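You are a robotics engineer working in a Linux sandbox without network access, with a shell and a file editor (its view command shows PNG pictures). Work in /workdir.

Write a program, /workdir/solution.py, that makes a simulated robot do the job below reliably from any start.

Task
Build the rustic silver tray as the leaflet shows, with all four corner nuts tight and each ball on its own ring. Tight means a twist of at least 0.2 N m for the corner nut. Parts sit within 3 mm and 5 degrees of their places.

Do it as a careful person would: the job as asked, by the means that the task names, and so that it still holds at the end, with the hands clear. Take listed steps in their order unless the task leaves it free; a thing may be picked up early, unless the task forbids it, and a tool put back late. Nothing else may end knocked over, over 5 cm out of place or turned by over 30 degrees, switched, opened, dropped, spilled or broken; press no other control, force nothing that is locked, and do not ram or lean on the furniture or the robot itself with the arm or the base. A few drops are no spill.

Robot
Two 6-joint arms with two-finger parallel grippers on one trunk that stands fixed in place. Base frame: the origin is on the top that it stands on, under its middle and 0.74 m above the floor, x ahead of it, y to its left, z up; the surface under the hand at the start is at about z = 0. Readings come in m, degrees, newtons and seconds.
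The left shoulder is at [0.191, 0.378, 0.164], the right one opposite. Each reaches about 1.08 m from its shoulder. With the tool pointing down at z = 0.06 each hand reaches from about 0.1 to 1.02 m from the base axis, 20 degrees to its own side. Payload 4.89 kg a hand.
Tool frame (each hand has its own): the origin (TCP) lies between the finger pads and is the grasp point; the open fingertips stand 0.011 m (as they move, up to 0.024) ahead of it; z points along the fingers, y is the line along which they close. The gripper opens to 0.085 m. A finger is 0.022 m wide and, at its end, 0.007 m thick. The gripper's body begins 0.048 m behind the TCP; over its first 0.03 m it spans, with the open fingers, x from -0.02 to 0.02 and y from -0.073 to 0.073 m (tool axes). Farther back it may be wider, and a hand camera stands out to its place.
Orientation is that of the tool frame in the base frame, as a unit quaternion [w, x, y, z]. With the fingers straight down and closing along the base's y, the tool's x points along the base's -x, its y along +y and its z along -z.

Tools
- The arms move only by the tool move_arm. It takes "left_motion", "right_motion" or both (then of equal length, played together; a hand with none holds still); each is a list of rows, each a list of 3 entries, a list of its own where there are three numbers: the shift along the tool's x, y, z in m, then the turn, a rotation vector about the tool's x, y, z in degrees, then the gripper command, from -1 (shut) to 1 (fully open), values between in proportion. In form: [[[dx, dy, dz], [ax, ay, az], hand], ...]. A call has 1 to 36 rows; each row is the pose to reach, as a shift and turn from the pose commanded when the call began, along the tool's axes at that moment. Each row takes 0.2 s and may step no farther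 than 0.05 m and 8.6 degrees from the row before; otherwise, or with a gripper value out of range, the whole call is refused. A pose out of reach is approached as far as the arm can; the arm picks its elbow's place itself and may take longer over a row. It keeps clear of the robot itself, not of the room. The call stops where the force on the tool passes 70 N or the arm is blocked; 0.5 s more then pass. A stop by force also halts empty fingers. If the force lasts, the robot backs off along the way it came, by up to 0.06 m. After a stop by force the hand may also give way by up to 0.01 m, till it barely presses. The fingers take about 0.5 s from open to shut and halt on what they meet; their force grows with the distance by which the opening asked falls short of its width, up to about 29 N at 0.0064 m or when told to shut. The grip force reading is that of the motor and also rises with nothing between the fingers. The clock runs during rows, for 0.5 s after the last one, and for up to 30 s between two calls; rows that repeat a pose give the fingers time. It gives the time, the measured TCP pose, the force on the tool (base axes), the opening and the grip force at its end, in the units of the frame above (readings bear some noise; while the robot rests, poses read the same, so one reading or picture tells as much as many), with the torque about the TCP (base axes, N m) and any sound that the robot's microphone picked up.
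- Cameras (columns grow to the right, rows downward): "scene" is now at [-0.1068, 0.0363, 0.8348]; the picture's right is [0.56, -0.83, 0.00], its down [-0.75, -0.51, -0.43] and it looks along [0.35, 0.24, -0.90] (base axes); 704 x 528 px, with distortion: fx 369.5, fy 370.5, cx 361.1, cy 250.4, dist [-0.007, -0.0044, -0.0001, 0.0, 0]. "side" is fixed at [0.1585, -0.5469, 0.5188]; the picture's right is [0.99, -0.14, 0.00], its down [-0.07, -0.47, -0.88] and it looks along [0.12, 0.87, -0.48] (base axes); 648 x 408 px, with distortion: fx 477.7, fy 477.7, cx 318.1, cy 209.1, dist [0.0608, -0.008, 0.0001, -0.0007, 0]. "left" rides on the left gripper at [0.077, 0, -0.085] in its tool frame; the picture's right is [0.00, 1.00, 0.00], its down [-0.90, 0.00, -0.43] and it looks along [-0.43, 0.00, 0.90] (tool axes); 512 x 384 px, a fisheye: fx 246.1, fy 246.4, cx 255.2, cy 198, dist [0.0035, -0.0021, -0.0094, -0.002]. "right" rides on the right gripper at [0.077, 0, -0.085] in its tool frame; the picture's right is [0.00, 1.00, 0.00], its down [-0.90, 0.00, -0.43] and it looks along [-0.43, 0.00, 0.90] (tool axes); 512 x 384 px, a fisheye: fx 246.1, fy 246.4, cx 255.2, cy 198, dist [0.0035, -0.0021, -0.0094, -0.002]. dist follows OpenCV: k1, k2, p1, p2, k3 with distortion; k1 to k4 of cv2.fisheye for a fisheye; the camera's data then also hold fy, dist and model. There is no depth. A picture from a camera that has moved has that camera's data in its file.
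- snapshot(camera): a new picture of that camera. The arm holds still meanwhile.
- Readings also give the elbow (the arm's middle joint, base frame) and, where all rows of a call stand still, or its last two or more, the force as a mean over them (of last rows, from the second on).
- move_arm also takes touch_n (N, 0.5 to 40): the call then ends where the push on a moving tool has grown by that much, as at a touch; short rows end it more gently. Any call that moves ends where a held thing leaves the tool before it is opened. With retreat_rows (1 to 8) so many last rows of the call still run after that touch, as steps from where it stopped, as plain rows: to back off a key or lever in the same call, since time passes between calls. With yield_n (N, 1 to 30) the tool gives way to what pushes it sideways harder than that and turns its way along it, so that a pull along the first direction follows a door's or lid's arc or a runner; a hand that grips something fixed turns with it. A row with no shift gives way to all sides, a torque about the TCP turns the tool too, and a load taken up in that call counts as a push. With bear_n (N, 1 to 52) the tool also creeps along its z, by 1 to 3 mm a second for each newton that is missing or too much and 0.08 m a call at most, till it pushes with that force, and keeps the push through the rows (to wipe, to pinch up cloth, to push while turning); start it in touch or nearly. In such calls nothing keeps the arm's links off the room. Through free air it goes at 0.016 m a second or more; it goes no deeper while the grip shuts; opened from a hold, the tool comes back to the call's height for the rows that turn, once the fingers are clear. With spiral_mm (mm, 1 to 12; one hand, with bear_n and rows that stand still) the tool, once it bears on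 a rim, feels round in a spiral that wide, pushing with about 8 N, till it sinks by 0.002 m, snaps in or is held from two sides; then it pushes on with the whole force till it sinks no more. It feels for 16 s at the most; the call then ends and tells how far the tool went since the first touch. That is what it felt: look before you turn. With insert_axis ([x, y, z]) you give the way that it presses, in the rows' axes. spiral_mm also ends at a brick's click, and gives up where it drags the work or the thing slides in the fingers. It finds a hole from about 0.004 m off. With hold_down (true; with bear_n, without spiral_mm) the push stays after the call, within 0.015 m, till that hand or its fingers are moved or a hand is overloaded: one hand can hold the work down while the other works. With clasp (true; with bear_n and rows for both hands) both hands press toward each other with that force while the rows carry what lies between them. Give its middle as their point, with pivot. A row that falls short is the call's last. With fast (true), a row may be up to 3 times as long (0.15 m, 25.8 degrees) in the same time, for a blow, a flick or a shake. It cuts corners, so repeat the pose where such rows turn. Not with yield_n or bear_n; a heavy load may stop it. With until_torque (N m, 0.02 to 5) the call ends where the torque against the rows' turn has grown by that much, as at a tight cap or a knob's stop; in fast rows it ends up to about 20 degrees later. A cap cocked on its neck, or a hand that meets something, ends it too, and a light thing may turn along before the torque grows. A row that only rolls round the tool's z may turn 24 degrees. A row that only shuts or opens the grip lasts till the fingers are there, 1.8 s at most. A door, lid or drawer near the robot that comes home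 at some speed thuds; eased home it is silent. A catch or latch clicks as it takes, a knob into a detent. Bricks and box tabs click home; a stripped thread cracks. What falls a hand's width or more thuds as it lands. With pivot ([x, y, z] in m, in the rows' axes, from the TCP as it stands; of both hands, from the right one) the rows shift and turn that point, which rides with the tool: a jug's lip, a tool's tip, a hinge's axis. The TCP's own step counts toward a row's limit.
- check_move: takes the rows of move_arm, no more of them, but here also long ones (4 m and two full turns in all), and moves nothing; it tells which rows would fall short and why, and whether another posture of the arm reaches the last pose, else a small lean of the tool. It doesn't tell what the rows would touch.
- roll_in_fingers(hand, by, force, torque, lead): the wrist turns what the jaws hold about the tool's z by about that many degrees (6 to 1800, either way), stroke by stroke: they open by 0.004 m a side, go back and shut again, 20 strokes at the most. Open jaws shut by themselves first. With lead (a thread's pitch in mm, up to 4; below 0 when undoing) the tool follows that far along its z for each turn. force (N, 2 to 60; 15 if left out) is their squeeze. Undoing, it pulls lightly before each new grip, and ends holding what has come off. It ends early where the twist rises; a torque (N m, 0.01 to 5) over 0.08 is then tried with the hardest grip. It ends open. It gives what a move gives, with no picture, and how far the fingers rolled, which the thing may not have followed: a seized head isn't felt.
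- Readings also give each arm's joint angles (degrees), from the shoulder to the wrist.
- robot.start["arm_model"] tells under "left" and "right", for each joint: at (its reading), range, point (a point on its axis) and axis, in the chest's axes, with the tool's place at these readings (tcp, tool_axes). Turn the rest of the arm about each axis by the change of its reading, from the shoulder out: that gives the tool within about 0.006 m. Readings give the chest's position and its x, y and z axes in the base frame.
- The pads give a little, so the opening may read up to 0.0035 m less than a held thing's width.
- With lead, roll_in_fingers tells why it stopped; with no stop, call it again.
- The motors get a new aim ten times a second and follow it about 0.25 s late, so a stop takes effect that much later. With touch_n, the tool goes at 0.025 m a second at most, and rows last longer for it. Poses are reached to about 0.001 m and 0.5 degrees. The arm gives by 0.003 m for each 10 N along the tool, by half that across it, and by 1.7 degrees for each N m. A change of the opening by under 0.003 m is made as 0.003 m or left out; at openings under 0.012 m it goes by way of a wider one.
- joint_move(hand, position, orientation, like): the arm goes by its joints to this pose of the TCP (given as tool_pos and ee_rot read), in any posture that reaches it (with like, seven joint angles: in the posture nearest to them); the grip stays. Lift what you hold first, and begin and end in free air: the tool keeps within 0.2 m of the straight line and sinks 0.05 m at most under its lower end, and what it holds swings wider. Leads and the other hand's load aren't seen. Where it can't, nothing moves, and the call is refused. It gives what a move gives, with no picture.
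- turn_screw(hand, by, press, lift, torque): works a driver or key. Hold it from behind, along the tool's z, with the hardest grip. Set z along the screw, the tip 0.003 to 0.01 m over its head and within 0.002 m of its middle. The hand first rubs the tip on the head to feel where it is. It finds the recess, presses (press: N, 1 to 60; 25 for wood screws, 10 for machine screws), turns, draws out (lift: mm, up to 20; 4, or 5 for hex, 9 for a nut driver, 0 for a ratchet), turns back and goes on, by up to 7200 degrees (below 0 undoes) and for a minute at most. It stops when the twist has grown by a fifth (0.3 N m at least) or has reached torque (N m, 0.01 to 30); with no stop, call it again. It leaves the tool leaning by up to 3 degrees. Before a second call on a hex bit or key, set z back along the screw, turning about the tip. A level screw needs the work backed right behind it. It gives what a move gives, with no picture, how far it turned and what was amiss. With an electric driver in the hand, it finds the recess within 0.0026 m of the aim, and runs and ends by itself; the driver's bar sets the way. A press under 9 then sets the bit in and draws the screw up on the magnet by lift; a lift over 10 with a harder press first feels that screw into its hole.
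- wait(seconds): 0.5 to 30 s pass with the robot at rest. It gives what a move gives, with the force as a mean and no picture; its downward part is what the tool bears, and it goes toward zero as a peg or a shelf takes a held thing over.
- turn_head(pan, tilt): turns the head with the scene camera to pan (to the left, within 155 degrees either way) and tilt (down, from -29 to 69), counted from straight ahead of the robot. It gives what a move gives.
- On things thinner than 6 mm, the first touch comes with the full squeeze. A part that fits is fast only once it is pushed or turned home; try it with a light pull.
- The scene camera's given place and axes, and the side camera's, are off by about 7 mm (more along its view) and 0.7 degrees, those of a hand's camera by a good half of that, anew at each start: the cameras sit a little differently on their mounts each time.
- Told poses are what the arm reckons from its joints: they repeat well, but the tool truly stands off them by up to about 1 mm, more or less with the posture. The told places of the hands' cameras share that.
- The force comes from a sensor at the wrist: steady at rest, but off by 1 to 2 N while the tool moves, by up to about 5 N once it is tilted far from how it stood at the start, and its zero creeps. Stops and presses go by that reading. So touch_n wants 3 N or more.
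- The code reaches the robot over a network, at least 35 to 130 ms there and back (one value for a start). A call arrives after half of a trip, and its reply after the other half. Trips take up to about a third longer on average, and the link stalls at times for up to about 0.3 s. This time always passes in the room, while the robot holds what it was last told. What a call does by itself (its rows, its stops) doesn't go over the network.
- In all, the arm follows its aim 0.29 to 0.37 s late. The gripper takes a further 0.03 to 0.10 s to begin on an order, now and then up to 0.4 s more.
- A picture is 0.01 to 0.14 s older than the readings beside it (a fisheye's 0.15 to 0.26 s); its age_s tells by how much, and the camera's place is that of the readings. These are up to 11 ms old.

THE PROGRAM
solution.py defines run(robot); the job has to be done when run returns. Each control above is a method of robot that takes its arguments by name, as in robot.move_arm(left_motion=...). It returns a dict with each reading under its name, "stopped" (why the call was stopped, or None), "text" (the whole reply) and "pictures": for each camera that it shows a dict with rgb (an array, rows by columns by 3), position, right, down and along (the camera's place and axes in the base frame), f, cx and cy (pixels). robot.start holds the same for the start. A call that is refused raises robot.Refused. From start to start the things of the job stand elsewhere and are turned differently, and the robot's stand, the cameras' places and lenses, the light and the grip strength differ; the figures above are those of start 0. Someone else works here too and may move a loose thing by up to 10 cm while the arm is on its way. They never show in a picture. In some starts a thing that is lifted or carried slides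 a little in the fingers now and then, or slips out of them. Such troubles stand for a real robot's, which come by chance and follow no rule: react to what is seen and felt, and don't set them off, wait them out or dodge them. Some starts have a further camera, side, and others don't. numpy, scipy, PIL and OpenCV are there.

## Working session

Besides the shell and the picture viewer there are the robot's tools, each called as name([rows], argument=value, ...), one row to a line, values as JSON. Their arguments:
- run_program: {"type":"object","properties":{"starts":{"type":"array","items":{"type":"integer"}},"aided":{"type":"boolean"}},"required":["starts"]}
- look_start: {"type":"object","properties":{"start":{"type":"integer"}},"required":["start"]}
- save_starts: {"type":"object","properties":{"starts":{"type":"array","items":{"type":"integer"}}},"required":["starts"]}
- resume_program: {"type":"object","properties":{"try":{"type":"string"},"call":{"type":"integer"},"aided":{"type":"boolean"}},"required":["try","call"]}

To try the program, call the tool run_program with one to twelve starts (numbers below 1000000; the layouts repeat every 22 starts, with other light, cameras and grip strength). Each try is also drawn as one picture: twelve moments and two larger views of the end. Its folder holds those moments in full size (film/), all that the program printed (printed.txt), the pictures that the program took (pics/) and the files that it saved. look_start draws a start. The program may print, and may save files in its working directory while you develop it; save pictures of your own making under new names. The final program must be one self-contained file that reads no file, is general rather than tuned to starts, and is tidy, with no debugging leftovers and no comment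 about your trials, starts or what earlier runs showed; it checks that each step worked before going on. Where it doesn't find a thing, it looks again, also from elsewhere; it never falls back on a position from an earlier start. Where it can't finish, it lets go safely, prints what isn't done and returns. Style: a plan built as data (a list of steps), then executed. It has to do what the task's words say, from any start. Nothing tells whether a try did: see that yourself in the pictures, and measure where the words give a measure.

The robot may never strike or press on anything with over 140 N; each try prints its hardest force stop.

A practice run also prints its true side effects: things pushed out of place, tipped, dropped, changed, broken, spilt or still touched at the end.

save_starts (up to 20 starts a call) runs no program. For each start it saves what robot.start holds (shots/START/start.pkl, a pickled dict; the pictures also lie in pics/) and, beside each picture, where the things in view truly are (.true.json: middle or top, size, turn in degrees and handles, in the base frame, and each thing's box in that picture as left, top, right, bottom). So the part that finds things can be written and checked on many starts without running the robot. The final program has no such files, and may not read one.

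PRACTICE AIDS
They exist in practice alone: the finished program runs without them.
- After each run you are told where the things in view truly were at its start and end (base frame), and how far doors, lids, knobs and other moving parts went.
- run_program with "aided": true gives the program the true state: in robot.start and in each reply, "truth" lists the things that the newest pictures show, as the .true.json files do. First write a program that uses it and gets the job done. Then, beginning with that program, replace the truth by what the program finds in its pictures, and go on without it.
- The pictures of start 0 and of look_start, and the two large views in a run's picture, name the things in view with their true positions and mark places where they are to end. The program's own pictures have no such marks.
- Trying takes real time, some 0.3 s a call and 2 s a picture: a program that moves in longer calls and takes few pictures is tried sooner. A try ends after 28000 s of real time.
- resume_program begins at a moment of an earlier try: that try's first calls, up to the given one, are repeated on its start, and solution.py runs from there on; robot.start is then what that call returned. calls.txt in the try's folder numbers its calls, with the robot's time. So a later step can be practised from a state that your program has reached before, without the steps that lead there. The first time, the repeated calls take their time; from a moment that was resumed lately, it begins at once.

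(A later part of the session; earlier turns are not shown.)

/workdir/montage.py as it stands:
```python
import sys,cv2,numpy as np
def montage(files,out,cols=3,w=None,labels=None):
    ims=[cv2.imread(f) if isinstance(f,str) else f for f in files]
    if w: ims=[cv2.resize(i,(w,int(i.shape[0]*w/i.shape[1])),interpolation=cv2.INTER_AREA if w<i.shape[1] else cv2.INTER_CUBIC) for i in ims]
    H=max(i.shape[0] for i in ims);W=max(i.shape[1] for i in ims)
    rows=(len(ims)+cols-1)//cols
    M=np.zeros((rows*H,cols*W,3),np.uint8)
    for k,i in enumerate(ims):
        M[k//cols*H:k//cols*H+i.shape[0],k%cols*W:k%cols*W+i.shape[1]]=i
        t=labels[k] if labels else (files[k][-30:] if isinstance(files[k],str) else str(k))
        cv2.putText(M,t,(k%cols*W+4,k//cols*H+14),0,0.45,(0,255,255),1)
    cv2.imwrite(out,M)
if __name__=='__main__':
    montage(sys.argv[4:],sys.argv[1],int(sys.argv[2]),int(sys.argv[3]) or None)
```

run_program(starts=[65,101,106,107,110,111,112,114,115,116,119,122])

```text
start 65: the program ran to its end; ended at 1374 s after 690 calls; force stops 0; side effects: none; picture: runs/073_start65/film.png
truly, at the start (base frame, m): plank floor middle [0.298, 0.32, 0.035], turned 157.0 degrees; long slat middle [0.315, 0.52, 0.014], turned -1.0 degrees; long slat middle [0.315, 0.566, 0.014], turned -1.0 degrees; long slat middle [0.316, 0.612, 0.014], turned -1.0 degrees; long slat middle [0.316, 0.658, 0.014], turned -1.0 degrees; short slat middle [0.301, 0.704, 0.014], turned -1.0 degrees; short slat middle [0.316, 0.766, 0.014], turned 6.0 degrees; tray handle middle [0.303, 0.132, 0.03], turned 0.0 degrees; tray handle middle [0.303, 0.082, 0.03], turned 0.0 degrees; ball ring middle [0.19, -0.026, 0.016], turned 179.0 degrees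; white plastered ball middle [0.208, -0.093, 0.033], turned -90.0 degrees; ball ring middle [0.299, -0.029, 0.016], turned -90.0 degrees; large silver ball middle [0.281, -0.093, 0.039], turned -90.0 degrees; ball ring middle [0.372, -0.029, 0.016], turned -90.0 degrees; small silver ball middle [0.354, -0.093, 0.029], turned -90.0 degrees; ball ring middle [0.445, -0.029, 0.016], turned -90.0 degrees
truly, at the end (base frame, m): plank floor middle [0.373, 0.322, 0.035], turned 90.0 degrees; long slat middle [0.299, 0.322, 0.018], turned -90.0 degrees; long slat middle [0.299, 0.321, 0.042], turned 90.0 degrees; long slat middle [0.449, 0.323, 0.018], turned -90.0 degrees; long slat middle [0.448, 0.322, 0.042], turned -89.0 degrees; short slat middle [0.375, 0.197, 0.03], turned 1.0 degrees; short slat middle [0.373, 0.447, 0.03], turned 0.0 degrees; tray handle middle [0.372, 0.446, 0.07], turned 0.0 degrees; tray handle middle [0.374, 0.197, 0.07], turned 1.0 degrees; ball ring middle [0.393, 0.295, 0.02], turned -121.0 degrees; white plastered ball middle [0.361, 0.24, 0.044], turned 180.0 degrees; ball ring middle [0.353, 0.349, 0.02], turned 0.0 degrees; large silver ball middle [0.393, 0.295, 0.051], turned -74.0 degrees; ball ring middle [0.361, 0.24, 0.02], turned 150.0 degrees; small silver ball middle [0.353, 0.349, 0.04], turned 75.0 degrees; ball ring middle [0.384, 0.404, 0.02], turned 0.0 degrees
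done: find the parts
done: lay the floor within reach
done: layer 1: long slat 1
done: layer 1: long slat 2
done: layer 2: short slat 1
done: layer 2: short slat 2
done: layer 3: long slat 1
done: layer 3: long slat 2
done: layer 4: handle 1
done: layer 4: handle 2
done: cap nut 1
done: cap nut 2
done: cap nut 3
done: cap nut 4
done: ring 1
done: ring 2
done: ring 3
done: ring 4
done: white ball
done: large silver ball
done: small silver ball
done: gold ball
done: check the white ball
done: check the large silver ball
done: check the small silver ball
done: check the gold ball
done: take the hands away
the tray is built

start 101: the program ran to its end; ended at 1394 s after 690 calls; force stops 0; side effects: none; picture: runs/073_start101/film.png
truly, at the start (base frame, m): plank floor middle [0.289, 0.333, 0.035], turned -83.0 degrees; long slat middle [0.318, 0.53, 0.014], turned 0.0 degrees; long slat middle [0.318, 0.576, 0.014], turned 0.0 degrees; long slat middle [0.318, 0.622, 0.014], turned 0.0 degrees; long slat middle [0.318, 0.668, 0.014], turned 0.0 degrees; short slat middle [0.303, 0.714, 0.014], turned 0.0 degrees; short slat middle [0.303, 0.76, 0.014], turned 0.0 degrees; tray handle middle [0.303, 0.132, 0.03], turned 0.0 degrees; tray handle middle [0.303, 0.082, 0.03], turned 0.0 degrees; ball ring middle [0.226, -0.029, 0.016], turned -90.0 degrees; white plastered ball middle [0.208, -0.093, 0.033], turned -90.0 degrees; ball ring middle [0.299, -0.029, 0.016], turned -90.0 degrees; large silver ball middle [0.281, -0.093, 0.039], turned -90.0 degrees; ball ring middle [0.372, -0.029, 0.016], turned -90.0 degrees; small silver ball middle [0.354, -0.093, 0.029], turned -90.0 degrees; ball ring middle [0.445, -0.029, 0.016],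 turned -90.0 degrees
truly, at the end (base frame, m): plank floor middle [0.361, 0.332, 0.035], turned -94.0 degrees; long slat middle [0.287, 0.338, 0.018], turned -94.0 degrees; long slat middle [0.287, 0.338, 0.042], turned 86.0 degrees; long slat middle [0.436, 0.327, 0.042], turned 86.0 degrees; long slat middle [0.436, 0.327, 0.018], turned 86.0 degrees; short slat middle [0.371, 0.457, 0.03], turned 176.0 degrees; short slat middle [0.352, 0.208, 0.03], turned -4.0 degrees; tray handle middle [0.371, 0.457, 0.07], turned 176.0 degrees; tray handle middle [0.352, 0.208, 0.07], turned -4.0 degrees; ball ring middle [0.38, 0.304, 0.02], turned -18.0 degrees; white plastered ball middle [0.379, 0.413, 0.044], turned -4.0 degrees; ball ring middle [0.342, 0.36, 0.02], turned 41.0 degrees; large silver ball middle [0.342, 0.36, 0.051], turned -79.0 degrees; ball ring middle [0.379, 0.413, 0.02], turned -34.0 degrees; small silver ball middle [0.38, 0.304, 0.04], turned -109.0 degrees; ball ring middle [0.342, 0.251, 0.02], turned 176.0 degrees
done: find the parts
done: lay the floor within reach
done: layer 1: long slat 1
done: layer 1: long slat 2
done: layer 2: short slat 1
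done: layer 2: short slat 2
done: layer 3: long slat 1
done: layer 3: long slat 2
done: layer 4: handle 1
done: layer 4: handle 2
done: cap nut 1
done: cap nut 2
done: cap nut 3
done: cap nut 4
done: ring 1
done: ring 2
done: ring 3
done: ring 4
done: white ball
done: large silver ball
done: small silver ball
done: gold ball
done: check the white ball
done: check the large silver ball
done: check the small silver ball
done: check the gold ball
done: take the hands away
the tray is built

start 106: the program ran to its end; ended at 1466 s after 721 calls; force stops 0; side effects: none; picture: runs/073_start106/film.png
truly, at the start (base frame, m): plank floor middle [0.295, 0.359, 0.035], turned -12.0 degrees; long slat middle [0.318, 0.53, 0.014], turned 0.0 degrees; long slat middle [0.318, 0.576, 0.014], turned 0.0 degrees; long slat middle [0.318, 0.622, 0.014], turned 0.0 degrees; long slat middle [0.318, 0.668, 0.014], turned 0.0 degrees; short slat middle [0.303, 0.714, 0.014], turned 0.0 degrees; short slat middle [0.303, 0.76, 0.014], turned 0.0 degrees; tray handle middle [0.303, 0.132, 0.03], turned 0.0 degrees; tray handle middle [0.303, 0.082, 0.03], turned 0.0 degrees; ball ring middle [0.226, -0.029, 0.016], turned -90.0 degrees; white plastered ball middle [0.175, -0.098, 0.031], turned -78.0 degrees; ball ring middle [0.299, -0.029, 0.016], turned -90.0 degrees; large silver ball middle [0.281, -0.093, 0.039], turned -90.0 degrees; ball ring middle [0.372, -0.029, 0.016], turned -90.0 degrees; small silver ball middle [0.354, -0.093, 0.029], turned -90.0 degrees; ball ring middle [0.445, -0.029, 0.016], turned -90.0 degrees
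truly, at the end (base frame, m): plank floor middle [0.38, 0.321, 0.035], turned -92.0 degrees; long slat middle [0.305, 0.324, 0.042], turned -92.0 degrees; long slat middle [0.455, 0.318, 0.042], turned 88.0 degrees; long slat middle [0.455, 0.319, 0.018], turned 88.0 degrees; long slat middle [0.306, 0.324, 0.018], turned 88.0 degrees; short slat middle [0.375, 0.196, 0.03], turned -2.0 degrees; short slat middle [0.384, 0.445, 0.03], turned 178.0 degrees; tray handle middle [0.385, 0.446, 0.07], turned 178.0 degrees; tray handle middle [0.376, 0.196, 0.07], turned -2.0 degrees; ball ring middle [0.399, 0.293, 0.02], turned -93.0 degrees; white plastered ball middle [0.395, 0.402, 0.044], turned 10.0 degrees; ball ring middle [0.366, 0.24, 0.02], turned 132.0 degrees; large silver ball middle [0.36, 0.348, 0.051], turned -78.0 degrees; ball ring middle [0.395, 0.402, 0.02], turned -47.0 degrees; small silver ball middle [0.399, 0.293, 0.04], turned -93.0 degrees; ball ring middle [0.36, 0.348, 0.02], turned 72.0 degrees
done: find the parts
done: lay the floor within reach
done: layer 1: long slat 1
done: layer 1: long slat 2
done: layer 2: short slat 1
layer 2: short slat 2: the short slat does not go down its posts
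done: layer 2: short slat 2
done: layer 3: long slat 1
done: layer 3: long slat 2
done: layer 4: handle 1
done: layer 4: handle 2
done: cap nut 1
done: cap nut 2
done: cap nut 3
done: cap nut 4
done: ring 1
done: ring 2
done: ring 3
done: ring 4
done: white ball
done: large silver ball
done: small silver ball
done: gold ball
done: check the white ball
done: check the large silver ball
done: check the small silver ball
done: check the gold ball
done: take the hands away
the tray is built

start 107: the program ran to its end; ended at 1389 s after 686 calls; force stops 0; side effects: none; picture: runs/073_start107/film.png
truly, at the start (base frame, m): plank floor middle [0.293, 0.35, 0.035], turned 165.0 degrees; long slat middle [0.318, 0.53, 0.014], turned 0.0 degrees; long slat middle [0.318, 0.576, 0.014], turned 0.0 degrees; long slat middle [0.318, 0.622, 0.014], turned 0.0 degrees; long slat middle [0.318, 0.668, 0.014], turned 0.0 degrees; short slat middle [0.303, 0.714, 0.014], turned 0.0 degrees; short slat middle [0.346, 0.77, 0.014], turned -2.0 degrees; tray handle middle [0.303, 0.132, 0.03], turned 0.0 degrees; tray handle middle [0.303, 0.082, 0.03], turned 0.0 degrees; ball ring middle [0.226, -0.029, 0.016], turned -90.0 degrees; white plastered ball middle [0.208, -0.093, 0.033], turned -90.0 degrees; ball ring middle [0.299, -0.029, 0.016], turned -90.0 degrees; large silver ball middle [0.281, -0.093, 0.039], turned -90.0 degrees; ball ring middle [0.372, -0.029, 0.016], turned -90.0 degrees; small silver ball middle [0.368, -0.12, 0.028], turned 6.0 degrees; ball ring middle [0.445, -0.029, 0.016], turned -90.0 degrees
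truly, at the end (base frame, m): plank floor middle [0.38, 0.339, 0.035], turned 93.0 degrees; long slat middle [0.305, 0.335, 0.018], turned -87.0 degrees; long slat middle [0.455, 0.343, 0.042], turned -86.0 degrees; long slat middle [0.455, 0.344, 0.018], turned -87.0 degrees; long slat middle [0.305, 0.335, 0.042], turned 94.0 degrees; short slat middle [0.388, 0.215, 0.03], turned 3.0 degrees; short slat middle [0.373, 0.465, 0.03], turned 3.0 degrees; tray handle middle [0.388, 0.215, 0.07], turned 3.0 degrees; tray handle middle [0.372, 0.465, 0.07], turned 3.0 degrees; ball ring middle [0.387, 0.422, 0.02], turned 78.0 degrees; white plastered ball middle [0.373, 0.256, 0.044], turned -176.0 degrees; ball ring middle [0.358, 0.365, 0.02], turned 33.0 degrees; large silver ball middle [0.401, 0.314, 0.051], turned -71.0 degrees; ball ring middle [0.373, 0.256, 0.02], turned -177.0 degrees; small silver ball middle [0.358, 0.365, 0.04], turned 174.0 degrees; ball ring middle [0.401, 0.314, 0.02], turned -87.0 degrees
done: find the parts
done: lay the floor within reach
done: layer 1: long slat 1
done: layer 1: long slat 2
done: layer 2: short slat 1
done: layer 2: short slat 2
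done: layer 3: long slat 1
done: layer 3: long slat 2
done: layer 4: handle 1
done: layer 4: handle 2
done: cap nut 1
done: cap nut 2
done: cap nut 3
done: cap nut 4
done: ring 1
done: ring 2
done: ring 3
done: ring 4
done: white ball
done: large silver ball
done: small silver ball
done: gold ball
done: check the white ball
done: check the large silver ball
done: check the small silver ball
done: check the gold ball
done: take the hands away
the tray is built

start 110: the program ran to its end; ended at 1363 s after 683 calls; force stops 0; side effects: none; picture: runs/073_start110/film.png
truly, at the start (base frame, m): plank floor middle [0.296, 0.332, 0.035], turned -89.0 degrees; long slat middle [0.318, 0.53, 0.014], turned 0.0 degrees; long slat middle [0.318, 0.576, 0.014], turned 0.0 degrees; long slat middle [0.318, 0.622, 0.014], turned 0.0 degrees; long slat middle [0.318, 0.668, 0.014], turned 0.0 degrees; short slat middle [0.303, 0.714, 0.014], turned 0.0 degrees; short slat middle [0.353, 0.778, 0.014], turned 174.0 degrees; tray handle middle [0.303, 0.132, 0.03], turned 0.0 degrees; tray handle middle [0.303, 0.082, 0.03], turned 0.0 degrees; ball ring middle [0.177, -0.024, 0.016], turned 119.0 degrees; white plastered ball middle [0.208, -0.093, 0.033], turned -90.0 degrees; ball ring middle [0.299, -0.029, 0.016], turned -90.0 degrees; large silver ball middle [0.281, -0.093, 0.039], turned -90.0 degrees; ball ring middle [0.372, -0.029, 0.016], turned -90.0 degrees; small silver ball middle [0.354, -0.093, 0.029], turned -90.0 degrees; ball ring middle [0.445, -0.029, 0.016], turned -90.0 degrees
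truly, at the end (base frame, m): plank floor middle [0.371, 0.326, 0.035], turned -94.0 degrees; long slat middle [0.296, 0.332, 0.042], turned -93.0 degrees; long slat middle [0.445, 0.322, 0.042], turned 86.0 degrees; long slat middle [0.446, 0.322, 0.018], turned 86.0 degrees; long slat middle [0.295, 0.332, 0.018], turned 86.0 degrees; short slat middle [0.364, 0.202, 0.03], turned -4.0 degrees; short slat middle [0.379, 0.452, 0.03], turned -4.0 degrees; tray handle middle [0.379, 0.451, 0.07], turned 176.0 degrees; tray handle middle [0.363, 0.202, 0.07], turned -4.0 degrees; ball ring middle [0.387, 0.406, 0.02], turned -131.0 degrees; white plastered ball middle [0.387, 0.406, 0.044], turned -4.0 degrees; ball ring middle [0.39, 0.298, 0.02], turned -139.0 degrees; large silver ball middle [0.351, 0.354, 0.051], turned -78.0 degrees; ball ring middle [0.351, 0.354, 0.02], turned 42.0 degrees; small silver ball middle [0.39, 0.298, 0.04], turned -108.0 degrees; ball ring middle [0.354, 0.245, 0.02], turned -169.0 degrees
done: find the parts
done: lay the floor within reach
done: layer 1: long slat 1
done: layer 1: long slat 2
done: layer 2: short slat 1
done: layer 2: short slat 2
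done: layer 3: long slat 1
done: layer 3: long slat 2
done: layer 4: handle 1
done: layer 4: handle 2
done: cap nut 1
done: cap nut 2
done: cap nut 3
done: cap nut 4
done: ring 1
done: ring 2
done: ring 3
done: ring 4
done: white ball
done: large silver ball
done: small silver ball
done: gold ball
done: check the white ball
done: check the large silver ball
done: check the small silver ball
done: check the gold ball
done: take the hands away
the tray is built

start 111: the program ran to its end; ended at 1509 s after 710 calls; force stops 1, the hardest at 70 N; side effects: none; picture: runs/073_start111/film.png
truly, at the start (base frame, m): plank floor middle [0.322, 0.319, 0.035], turned -8.0 degrees; long slat middle [0.318, 0.53, 0.014], turned 0.0 degrees; long slat middle [0.318, 0.576, 0.014], turned 0.0 degrees; long slat middle [0.318, 0.622, 0.014], turned 0.0 degrees; long slat middle [0.318, 0.668, 0.014], turned 0.0 degrees; short slat middle [0.303, 0.714, 0.014], turned 0.0 degrees; short slat middle [0.277, 0.775, 0.014], turned -173.0 degrees; tray handle middle [0.303, 0.132, 0.03], turned 0.0 degrees; tray handle middle [0.303, 0.082, 0.03], turned 0.0 degrees; ball ring middle [0.226, -0.029, 0.016], turned -90.0 degrees; white plastered ball middle [0.208, -0.093, 0.033], turned -90.0 degrees; ball ring middle [0.299, -0.029, 0.016], turned -90.0 degrees; large silver ball middle [0.281, -0.093, 0.039], turned -90.0 degrees; ball ring middle [0.372, -0.029, 0.016], turned -90.0 degrees; small silver ball middle [0.354, -0.093, 0.029], turned -90.0 degrees; ball ring middle [0.445, -0.029, 0.016], turned -90.0 degrees
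truly, at the end (base frame, m): plank floor middle [0.373, 0.342, 0.035], turned -94.0 degrees; long slat middle [0.447, 0.337, 0.018], turned -94.0 degrees; long slat middle [0.298, 0.347, 0.018], turned 86.0 degrees; long slat middle [0.447, 0.337, 0.042], turned 86.0 degrees; long slat middle [0.298, 0.347, 0.042], turned 86.0 degrees; short slat middle [0.382, 0.466, 0.03], turned 176.0 degrees; short slat middle [0.365, 0.217, 0.03], turned 176.0 degrees; tray handle middle [0.382, 0.466, 0.07], turned -4.0 degrees; tray handle middle [0.365, 0.217, 0.07], turned -4.0 degrees; ball ring middle [0.391, 0.313, 0.02], turned -19.0 degrees; white plastered ball middle [0.39, 0.423, 0.044], turned -4.0 degrees; ball ring middle [0.354, 0.371, 0.02], turned 42.0 degrees; large silver ball middle [0.354, 0.371, 0.051], turned -79.0 degrees; ball ring middle [0.39, 0.423, 0.02], turned -34.0 degrees; small silver ball middle [0.391, 0.313, 0.04], turned -109.0 degrees; ball ring middle [0.355, 0.261, 0.02], turned 161.0 degrees
done: find the parts
done: lay the floor within reach
done: layer 1: long slat 1
done: layer 1: long slat 2
done: layer 2: short slat 1
done: layer 2: short slat 2
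done: layer 3: long slat 1
done: layer 3: long slat 2
done: layer 4: handle 1
done: layer 4: handle 2
done: cap nut 1
done: cap nut 2
cap nut 3: the fingers missed the cap nut
done: cap nut 3
done: cap nut 4
done: ring 1
done: ring 2
done: ring 3
done: ring 4
done: white ball
done: large silver ball
done: small silver ball
done: gold ball
done: check the white ball
done: check the large silver ball
done: check the small silver ball
done: check the gold ball
done: take the hands away
the tray is built

start 112: the program ran to its end; ended at 1478 s after 743 calls; force stops 0; side effects: none; picture: runs/073_start112/film.png
truly, at the start (base frame, m): plank floor middle [0.272, -0.201, 0.035], turned 15.0 degrees; long slat middle [0.368, -0.02, 0.014], turned 0.0 degrees; long slat middle [0.368, 0.026, 0.014], turned 0.0 degrees; long slat middle [0.368, 0.072, 0.014], turned 0.0 degrees; long slat middle [0.368, 0.118, 0.014], turned 0.0 degrees; short slat middle [0.353, 0.164, 0.014], turned 0.0 degrees; short slat middle [0.353, 0.21, 0.014], turned 0.0 degrees; tray handle middle [0.353, -0.418, 0.03], turned 0.0 degrees; tray handle middle [0.353, -0.468, 0.03], turned 0.0 degrees; ball ring middle [0.276, -0.579, 0.016], turned -90.0 degrees; white plastered ball middle [0.258, -0.643, 0.033], turned -90.0 degrees; ball ring middle [0.349, -0.579, 0.016], turned -90.0 degrees; large silver ball middle [0.331, -0.643, 0.039], turned -90.0 degrees; ball ring middle [0.422, -0.579, 0.016], turned -90.0 degrees; small silver ball middle [0.404, -0.643, 0.029], turned -90.0 degrees; ball ring middle [0.495, -0.579, 0.016], turned -90.0 degrees
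truly, at the end (base frame, m): plank floor middle [0.373, -0.212, 0.035], turned -38.0 degrees; long slat middle [0.418, -0.153, 0.018], turned 142.0 degrees; long slat middle [0.327, -0.271, 0.018], turned 142.0 degrees; long slat middle [0.418, -0.153, 0.042], turned 142.0 degrees; long slat middle [0.326, -0.271, 0.042], turned 142.0 degrees; short slat middle [0.471, -0.289, 0.03], turned -128.0 degrees; short slat middle [0.274, -0.136, 0.03], turned -128.0 degrees; tray handle middle [0.274, -0.136, 0.07], turned -128.0 degrees; tray handle middle [0.471, -0.288, 0.07], turned -128.0 degrees; ball ring middle [0.339, -0.211, 0.02], turned -158.0 degrees; white plastered ball middle [0.316, -0.153, 0.044], turned 54.0 degrees; ball ring middle [0.407, -0.212, 0.02], turned -83.0 degrees; large silver ball middle [0.339, -0.211, 0.051], turned 156.0 degrees; ball ring middle [0.316, -0.153, 0.02], turned 22.0 degrees; small silver ball middle [0.407, -0.212, 0.04], turned -53.0 degrees; ball ring middle [0.43, -0.272, 0.02], turned -142.0 degrees
done: find the parts
done: lay the floor within reach
done: layer 1: long slat 1
done: layer 1: long slat 2
done: layer 2: short slat 1
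done: layer 2: short slat 2
done: layer 3: long slat 1
done: layer 3: long slat 2
done: layer 4: handle 1
done: layer 4: handle 2
done: cap nut 1
done: cap nut 2
done: cap nut 3
cap nut 4: the right arm did not get to [ 0.356 -0.467  0.067]: stopped in row 14 (right hand): the held thing left the tool; the commanded pose is now the measured one
done: cap nut 4
done: ring 1
done: ring 2
done: ring 3
done: ring 4
done: white ball
done: large silver ball
done: small silver ball
done: gold ball
done: check the white ball
done: check the large silver ball
done: check the small silver ball
done: check the gold ball
done: take the hands away
the tray is built

start 114: the program ran to its end; ended at 1439 s after 693 calls; force stops 0; side effects: none; picture: runs/073_start114/film.png
truly, at the start (base frame, m): plank floor middle [0.241, 0.323, 0.035], turned 82.0 degrees; long slat middle [0.318, 0.53, 0.014], turned 0.0 degrees; long slat middle [0.318, 0.576, 0.014], turned 0.0 degrees; long slat middle [0.318, 0.622, 0.014], turned 0.0 degrees; long slat middle [0.318, 0.668, 0.014], turned 0.0 degrees; short slat middle [0.303, 0.714, 0.014], turned 0.0 degrees; short slat middle [0.303, 0.76, 0.014], turned 0.0 degrees; tray handle middle [0.303, 0.132, 0.03], turned 0.0 degrees; tray handle middle [0.303, 0.082, 0.03], turned 0.0 degrees; ball ring middle [0.226, -0.029, 0.016], turned -90.0 degrees; white plastered ball middle [0.179, -0.104, 0.031], turned -92.0 degrees; ball ring middle [0.299, -0.029, 0.016], turned -90.0 degrees; large silver ball middle [0.281, -0.093, 0.039], turned -90.0 degrees; ball ring middle [0.372, -0.029, 0.016], turned -90.0 degrees; small silver ball middle [0.354, -0.093, 0.029], turned -90.0 degrees; ball ring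 middle [0.445, -0.029, 0.016], turned -90.0 degrees
truly, at the end (base frame, m): plank floor middle [0.374, 0.337, 0.035], turned 89.0 degrees; long slat middle [0.449, 0.336, 0.042], turned -91.0 degrees; long slat middle [0.299, 0.338, 0.042], turned -91.0 degrees; long slat middle [0.449, 0.336, 0.018], turned 89.0 degrees; long slat middle [0.299, 0.339, 0.018], turned 89.0 degrees; short slat middle [0.376, 0.462, 0.03], turned -1.0 degrees; short slat middle [0.372, 0.212, 0.03], turned -1.0 degrees; tray handle middle [0.376, 0.462, 0.07], turned -1.0 degrees; tray handle middle [0.372, 0.212, 0.07], turned -1.0 degrees; ball ring middle [0.394, 0.31, 0.02], turned -91.0 degrees; white plastered ball middle [0.359, 0.256, 0.044], turned 177.0 degrees; ball ring middle [0.355, 0.366, 0.02], turned 29.0 degrees; large silver ball middle [0.394, 0.31, 0.051], turned -76.0 degrees; ball ring middle [0.359, 0.256, 0.02], turned 149.0 degrees; small silver ball middle [0.355, 0.366, 0.04], turned 74.0 degrees; ball ring middle [0.388, 0.42, 0.02], turned 164.0 degrees
done: find the parts
done: lay the floor within reach
done: layer 1: long slat 1
done: layer 1: long slat 2
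done: layer 2: short slat 1
done: layer 2: short slat 2
done: layer 3: long slat 1
done: layer 3: long slat 2
done: layer 4: handle 1
done: layer 4: handle 2
done: cap nut 1
done: cap nut 2
done: cap nut 3
done: cap nut 4
done: ring 1
done: ring 2
done: ring 3
done: ring 4
done: white ball
done: large silver ball
done: small silver ball
done: gold ball
done: check the white ball
done: check the large silver ball
done: check the small silver ball
done: check the gold ball
done: take the hands away
the tray is built

start 115: the program ran to its end; ended at 1502 s after 731 calls; force stops 0; side effects: none; picture: runs/073_start115/film.png
truly, at the start (base frame, m): plank floor middle [0.318, -0.21, 0.035], turned -4.0 degrees; long slat middle [0.368, -0.02, 0.014], turned 0.0 degrees; long slat middle [0.368, 0.026, 0.014], turned 0.0 degrees; long slat middle [0.368, 0.072, 0.014], turned 0.0 degrees; long slat middle [0.368, 0.118, 0.014], turned 0.0 degrees; short slat middle [0.353, 0.164, 0.014], turned 0.0 degrees; short slat middle [0.353, 0.21, 0.014], turned 0.0 degrees; tray handle middle [0.353, -0.418, 0.03], turned 0.0 degrees; tray handle middle [0.353, -0.468, 0.03], turned 0.0 degrees; ball ring middle [0.225, -0.575, 0.016], turned 12.0 degrees; white plastered ball middle [0.258, -0.643, 0.033], turned -90.0 degrees; ball ring middle [0.349, -0.579, 0.016], turned -90.0 degrees; large silver ball middle [0.331, -0.643, 0.039], turned -90.0 degrees; ball ring middle [0.422, -0.579, 0.016], turned -90.0 degrees; small silver ball middle [0.404, -0.643, 0.029], turned -90.0 degrees; ball ring middle [0.495, -0.579, 0.016], turned -90.0 degrees
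truly, at the end (base frame, m): plank floor middle [0.366, -0.219, 0.035], turned -41.0 degrees; long slat middle [0.415, -0.162, 0.018], turned 139.0 degrees; long slat middle [0.317, -0.275, 0.018], turned 139.0 degrees; long slat middle [0.415, -0.162, 0.042], turned 139.0 degrees; long slat middle [0.317, -0.275, 0.042], turned 139.0 degrees; short slat middle [0.461, -0.3, 0.03], turned -131.0 degrees; short slat middle [0.272, -0.137, 0.03], turned 49.0 degrees; tray handle middle [0.461, -0.3, 0.07], turned 49.0 degrees; tray handle middle [0.271, -0.137, 0.07], turned 49.0 degrees; ball ring middle [0.4, -0.221, 0.02], turned 107.0 degrees; white plastered ball middle [0.312, -0.156, 0.044], turned 50.0 degrees; ball ring middle [0.312, -0.156, 0.02], turned 4.0 degrees; large silver ball middle [0.333, -0.217, 0.051], turned 154.0 degrees; ball ring middle [0.333, -0.217, 0.02], turned 109.0 degrees; small silver ball middle [0.4, -0.221, 0.04], turned -55.0 degrees; ball ring middle [0.42, -0.281, 0.02], turned -145.0 degrees
done: find the parts
done: lay the floor within reach
layer 1: long slat 1: the long slat lies far off its place in the fingers
done: layer 1: long slat 1
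done: layer 1: long slat 2
done: layer 2: short slat 1
done: layer 2: short slat 2
done: layer 3: long slat 1
done: layer 3: long slat 2
done: layer 4: handle 1
done: layer 4: handle 2
done: cap nut 1
done: cap nut 2
done: cap nut 3
done: cap nut 4
done: ring 1
done: ring 2
done: ring 3
done: ring 4
done: white ball
done: large silver ball
done: small silver ball
done: gold ball
done: check the white ball
done: check the large silver ball
done: check the small silver ball
done: check the gold ball
done: take the hands away
the tray is built

start 116: the program ran to its end; ended at 1369 s after 704 calls; force stops 0; side effects: none; picture: runs/073_start116/film.png
truly, at the start (base frame, m): plank floor middle [0.281, 0.35, 0.035], turned -17.0 degrees; long slat middle [0.318, 0.53, 0.014], turned 0.0 degrees; long slat middle [0.318, 0.576, 0.014], turned 0.0 degrees; long slat middle [0.318, 0.622, 0.014], turned 0.0 degrees; long slat middle [0.318, 0.668, 0.014], turned 0.0 degrees; short slat middle [0.303, 0.714, 0.014], turned 0.0 degrees; short slat middle [0.26, 0.78, 0.014], turned -21.0 degrees; tray handle middle [0.303, 0.132, 0.03], turned 0.0 degrees; tray handle middle [0.378, 0.093, 0.03], turned -1.0 degrees; ball ring middle [0.179, -0.023, 0.016], turned 91.0 degrees; white plastered ball middle [0.208, -0.093, 0.033], turned -90.0 degrees; ball ring middle [0.299, -0.029, 0.016], turned -90.0 degrees; large silver ball middle [0.281, -0.093, 0.039], turned -90.0 degrees; ball ring middle [0.372, -0.029, 0.016], turned -90.0 degrees; small silver ball middle [0.354, -0.093, 0.029], turned -90.0 degrees; ball ring middle [0.445, -0.029, 0.016], turned -90.0 degrees
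truly, at the end (base frame, m): plank floor middle [0.358, 0.335, 0.035], turned -98.0 degrees; long slat middle [0.432, 0.325, 0.018], turned -98.0 degrees; long slat middle [0.284, 0.346, 0.042], turned 82.0 degrees; long slat middle [0.284, 0.346, 0.018], turned 82.0 degrees; long slat middle [0.432, 0.325, 0.042], turned 82.0 degrees; short slat middle [0.376, 0.459, 0.03], turned 172.0 degrees; short slat middle [0.341, 0.211, 0.03], turned -8.0 degrees; tray handle middle [0.375, 0.459, 0.07], turned 172.0 degrees; tray handle middle [0.341, 0.212, 0.07], turned -8.0 degrees; ball ring middle [0.38, 0.414, 0.02], turned -157.0 degrees; white plastered ball middle [0.38, 0.414, 0.044], turned -8.0 degrees; ball ring middle [0.375, 0.306, 0.02], turned -173.0 degrees; large silver ball middle [0.342, 0.364, 0.051], turned -83.0 degrees; ball ring middle [0.342, 0.364, 0.02], turned 52.0 degrees; small silver ball middle [0.375, 0.306, 0.04], turned -113.0 degrees; ball ring middle [0.335, 0.256, 0.02], turned 156.0 degrees
done: find the parts
done: lay the floor within reach
done: layer 1: long slat 1
done: layer 1: long slat 2
done: layer 2: short slat 1
done: layer 2: short slat 2
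done: layer 3: long slat 1
done: layer 3: long slat 2
done: layer 4: handle 1
done: layer 4: handle 2
done: cap nut 1
done: cap nut 2
done: cap nut 3
done: cap nut 4
done: ring 1
done: ring 2
done: ring 3
done: ring 4
done: white ball
done: large silver ball
done: small silver ball
done: gold ball
done: check the white ball
done: check the large silver ball
done: check the small silver ball
done: check the gold ball
done: take the hands away
the tray is built

start 119: the program ran to its end; ended at 1559 s after 775 calls; force stops 0; side effects: none; picture: runs/073_start119/film.png
truly, at the start (base frame, m): plank floor middle [0.306, 0.329, 0.035], turned -83.0 degrees; long slat middle [0.318, 0.53, 0.014], turned 0.0 degrees; long slat middle [0.318, 0.576, 0.014], turned 0.0 degrees; long slat middle [0.318, 0.622, 0.014], turned 0.0 degrees; long slat middle [0.318, 0.668, 0.014], turned 0.0 degrees; short slat middle [0.303, 0.714, 0.014], turned 0.0 degrees; short slat middle [0.303, 0.76, 0.014], turned 0.0 degrees; tray handle middle [0.303, 0.132, 0.03], turned 0.0 degrees; tray handle middle [0.303, 0.082, 0.03], turned 0.0 degrees; ball ring middle [0.226, -0.029, 0.016], turned -90.0 degrees; white plastered ball middle [0.208, -0.093, 0.033], turned -90.0 degrees; ball ring middle [0.299, -0.029, 0.016], turned -90.0 degrees; large silver ball middle [0.281, -0.093, 0.039], turned -90.0 degrees; ball ring middle [0.372, -0.029, 0.016], turned -90.0 degrees; small silver ball middle [0.354, -0.093, 0.029], turned -90.0 degrees; ball ring middle [0.445, -0.029, 0.016], turned -90.0 degrees
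truly, at the end (base frame, m): plank floor middle [0.39, 0.334, 0.035], turned -90.0 degrees; long slat middle [0.465, 0.335, 0.018], turned 90.0 degrees; long slat middle [0.465, 0.335, 0.042], turned -89.0 degrees; long slat middle [0.315, 0.335, 0.018], turned 90.0 degrees; long slat middle [0.315, 0.334, 0.042], turned 90.0 degrees; short slat middle [0.39, 0.46, 0.03], turned -179.0 degrees; short slat middle [0.391, 0.21, 0.03], turned 0.0 degrees; tray handle middle [0.391, 0.21, 0.07], turned 0.0 degrees; tray handle middle [0.39, 0.46, 0.07], turned -180.0 degrees; ball ring middle [0.411, 0.308, 0.02], turned -14.0 degrees; white plastered ball middle [0.402, 0.416, 0.044], turned 1.0 degrees; ball ring middle [0.369, 0.361, 0.02], turned 30.0 degrees; large silver ball middle [0.369, 0.361, 0.051], turned -75.0 degrees; ball ring middle [0.402, 0.416, 0.02], turned -30.0 degrees; small silver ball middle [0.411, 0.308, 0.04], turned -104.0 degrees; ball ring middle [0.379, 0.253, 0.02], turned 165.0 degrees
done: find the parts
done: lay the floor within reach
done: layer 1: long slat 1
done: layer 1: long slat 2
done: layer 2: short slat 1
done: layer 2: short slat 2
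layer 3: long slat 1: the fingers missed the long slat
done: layer 3: long slat 1
done: layer 3: long slat 2
done: layer 4: handle 1
done: layer 4: handle 2
done: cap nut 1
done: cap nut 2
done: cap nut 3
done: cap nut 4
done: ring 1
done: ring 2
done: ring 3
done: ring 4
done: white ball
done: large silver ball
done: small silver ball
done: gold ball
done: check the white ball
done: check the large silver ball
done: check the small silver ball
done: check the gold ball
done: take the hands away
the tray is built

start 122: the program ran to its end; ended at 1574 s after 758 calls; force stops 0; side effects: none; picture: runs/073_start122/film.png
truly, at the start (base frame, m): plank floor middle [0.29, 0.33, 0.035], turned -24.0 degrees; long slat middle [0.318, 0.53, 0.014], turned 0.0 degrees; long slat middle [0.318, 0.576, 0.014], turned 0.0 degrees; long slat middle [0.318, 0.622, 0.014], turned 0.0 degrees; long slat middle [0.318, 0.668, 0.014], turned 0.0 degrees; short slat middle [0.303, 0.714, 0.014], turned 0.0 degrees; short slat middle [0.303, 0.76, 0.014], turned 0.0 degrees; tray handle middle [0.303, 0.132, 0.03], turned 0.0 degrees; tray handle middle [0.303, 0.082, 0.03], turned 0.0 degrees; ball ring middle [0.226, -0.029, 0.016], turned -90.0 degrees; white plastered ball middle [0.208, -0.093, 0.033], turned -90.0 degrees; ball ring middle [0.299, -0.029, 0.016], turned -90.0 degrees; large silver ball middle [0.281, -0.093, 0.039], turned -90.0 degrees; ball ring middle [0.372, -0.029, 0.016], turned -90.0 degrees; small silver ball middle [0.354, -0.093, 0.029], turned -90.0 degrees; ball ring middle [0.445, -0.029, 0.016], turned -90.0 degrees
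truly, at the end (base frame, m): plank floor middle [0.393, 0.345, 0.035], turned -91.0 degrees; long slat middle [0.468, 0.345, 0.018], turned 89.0 degrees; long slat middle [0.318, 0.346, 0.042], turned -91.0 degrees; long slat middle [0.318, 0.346, 0.018], turned 89.0 degrees; long slat middle [0.467, 0.345, 0.042], turned 89.0 degrees; short slat middle [0.395, 0.47, 0.03], turned 179.0 degrees; short slat middle [0.392, 0.221, 0.03], turned 179.0 degrees; tray handle middle [0.395, 0.47, 0.07], turned 179.0 degrees; tray handle middle [0.392, 0.221, 0.07], turned -1.0 degrees; ball ring middle [0.413, 0.318, 0.02], turned -16.0 degrees; white plastered ball middle [0.407, 0.427, 0.044], turned -1.0 degrees; ball ring middle [0.372, 0.373, 0.02], turned 29.0 degrees; large silver ball middle [0.372, 0.373, 0.051], turned -76.0 degrees; ball ring middle [0.407, 0.427, 0.02], turned -31.0 degrees; small silver ball middle [0.413, 0.318, 0.04], turned -106.0 degrees; ball ring middle [0.381, 0.264, 0.02], turned -28.0 degrees
done: find the parts
done: lay the floor within reach
done: layer 1: long slat 1
done: layer 1: long slat 2
layer 2: short slat 1: the left arm did not get to [0.303 0.761 0.085]: stopped in row 4 (left hand): the held thing left the tool; the commanded pose is now the measured one
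done: layer 2: short slat 1
done: layer 2: short slat 2
done: layer 3: long slat 1
layer 3: long slat 2: the long slat does not go down its posts
done: layer 3: long slat 2
done: layer 4: handle 1
done: layer 4: handle 2
done: cap nut 1
done: cap nut 2
done: cap nut 3
done: cap nut 4
done: ring 1
done: ring 2
done: ring 3
ring 4: the left arm did not get to [0.38  0.265 0.15 ]: stopped in row 8 (left hand): the held thing left the tool; the commanded pose is now the measured one
done: ring 4
done: white ball
done: large silver ball
done: small silver ball
done: gold ball
done: check the white ball
done: check the large silver ball
done: check the small silver ball
done: check the gold ball
done: take the hands away
the tray is built
```

```bash
cd /workdir && cmp solution.py final_e.py && cmp solution.py runs/073_start65/solution.py && echo same
python3 - <<'E'
import glob,cv2
from montage import montage
ims=[];lab=[]
for d in sorted(glob.glob('runs/073_*'),key=lambda d:int(d.split('start')[1])):
    fs=sorted(glob.glob(d+'/pics/*.png'),key=lambda f:int(f.split('/')[-1].split('_')[0]))
    ims.append(cv2.imread(fs[-3]));lab.append(d.split('start')[1])
montage(ims,'v/m1.png',4,480,lab)
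E
grep -v "move_arm$\|snapshot$" runs/073_start111/calls.txt | head -5; ls runs/073_start111/film
```

```text
same
00_0s.png
01_50s.png
02_91s.png
03_179s.png
04_260s.png
05_372s.png
06_460s.png
07_639s.png
08_908s.png
09_1184s.png
10_1313s.png
11_1509s.png
```

View /workdir/v/m1.png

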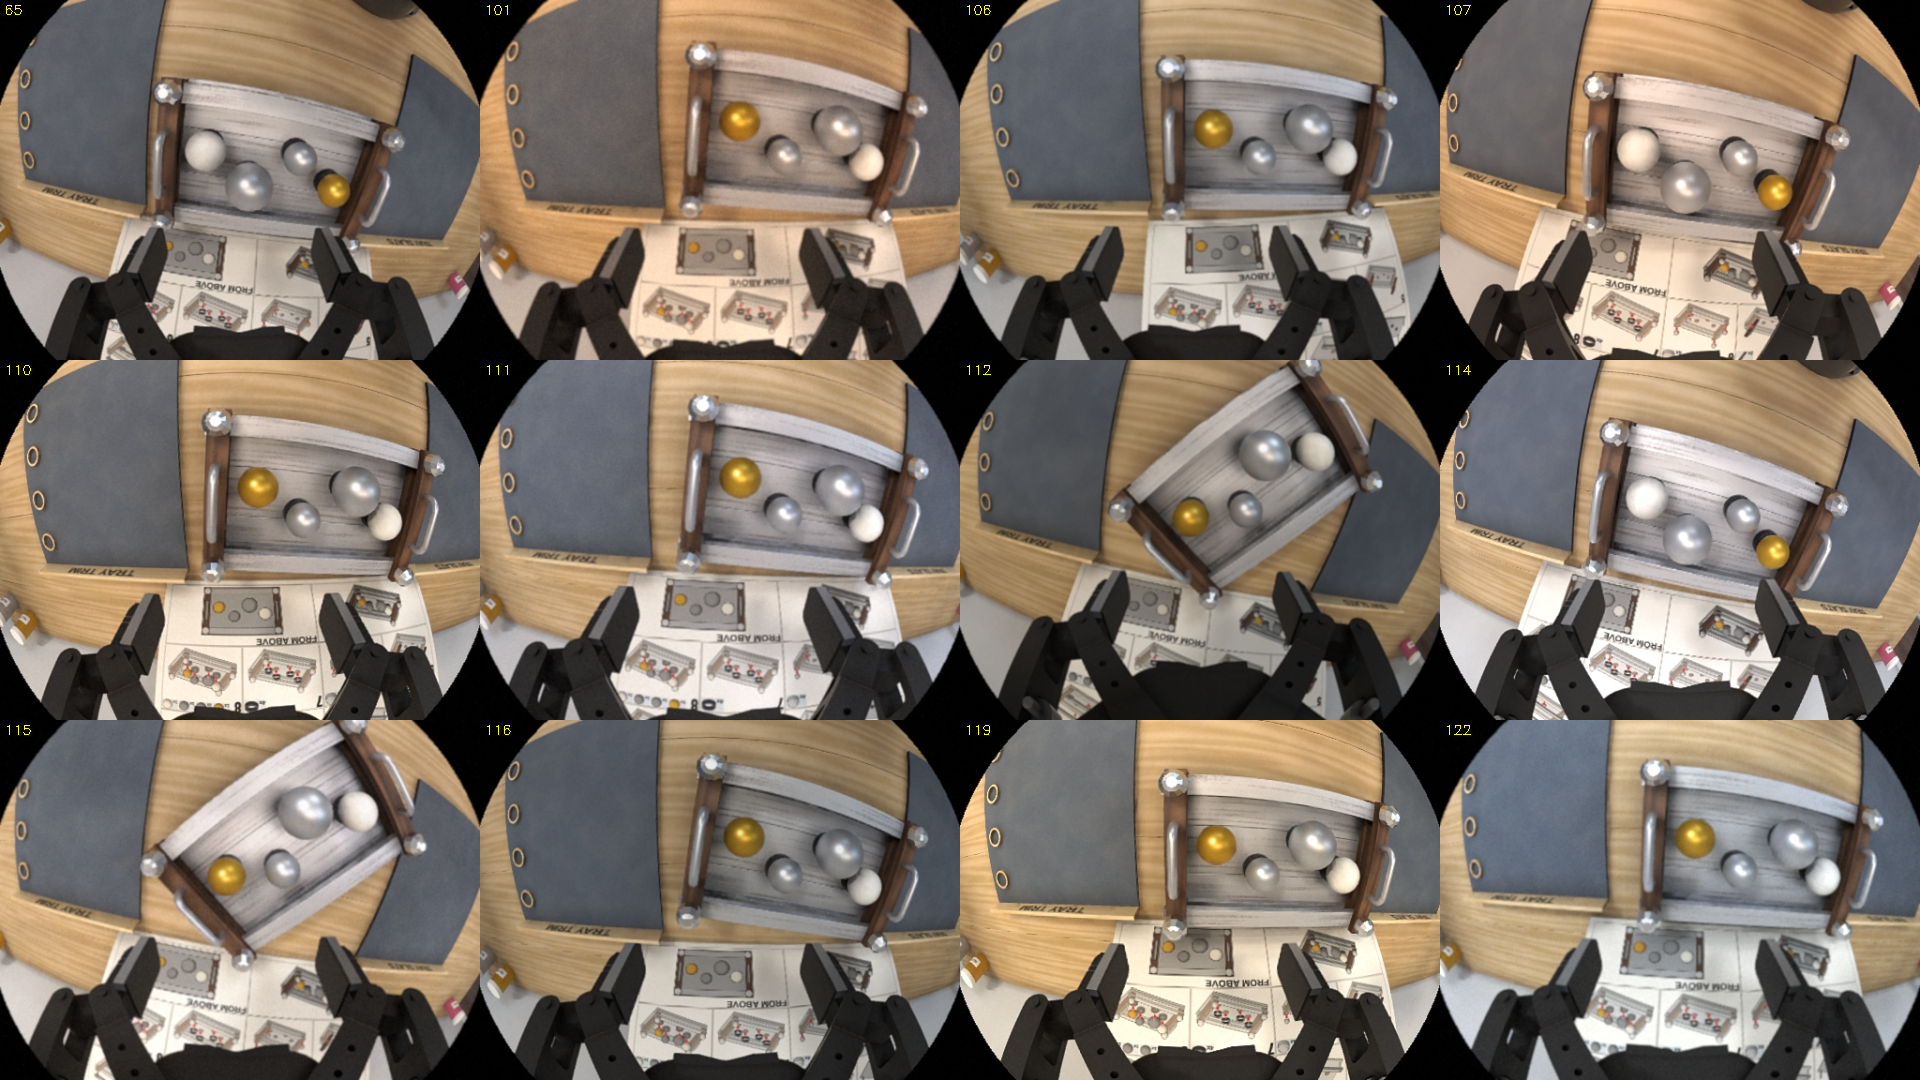

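View /workdir/runs/073_start111/film.png

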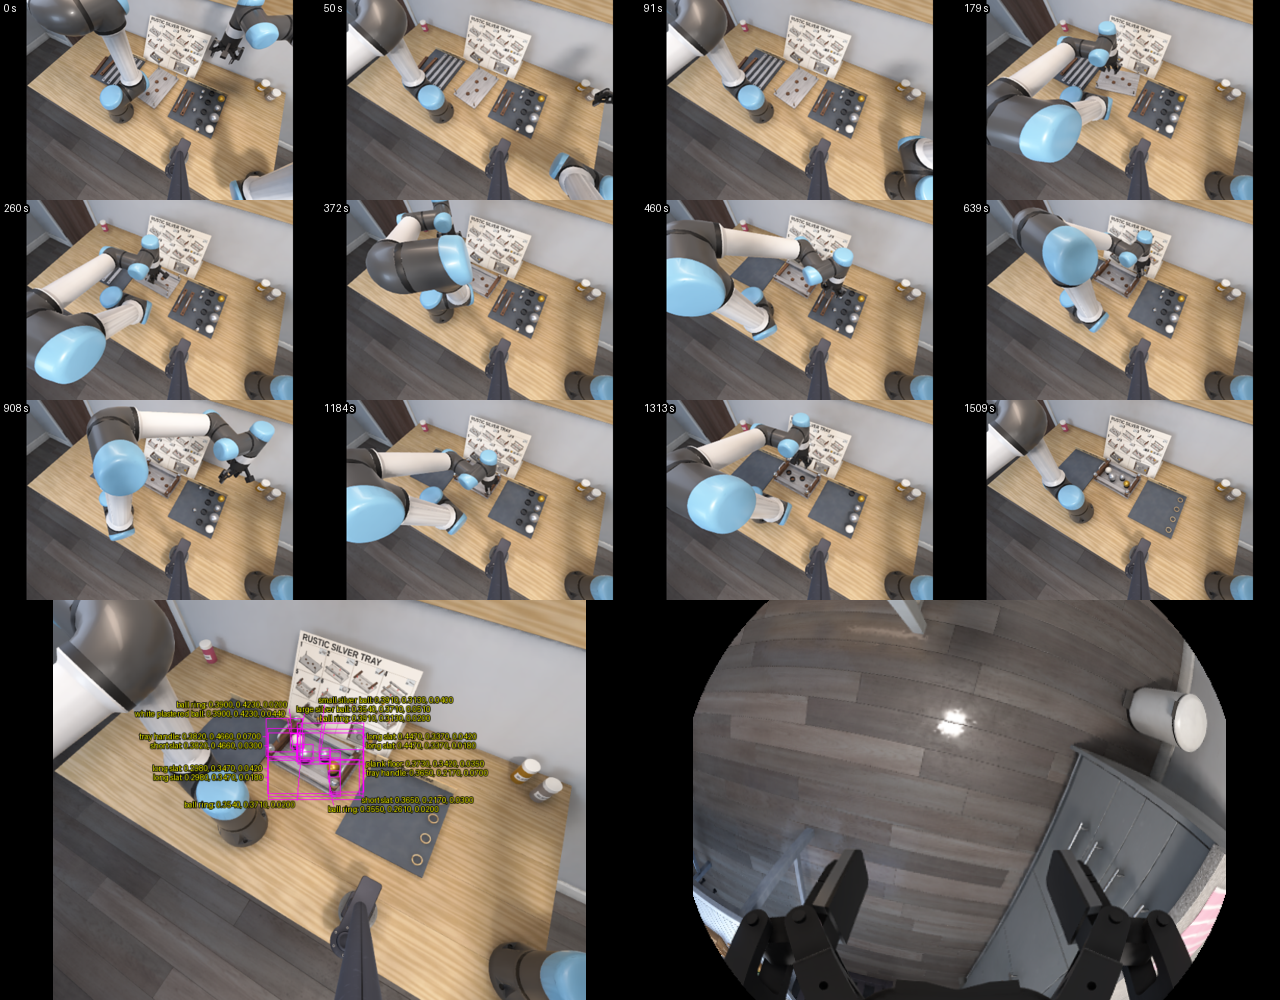

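```bash
cd /workdir && cmp solution.py final_e.py && echo same && python3 -m py_compile solution.py && echo compiles && grep -n "open(\|pickle\|truth\|imwrite\|\.save(" solution.py; wc -l solution.py
```

```text
same
compiles
2109 solution.py
```

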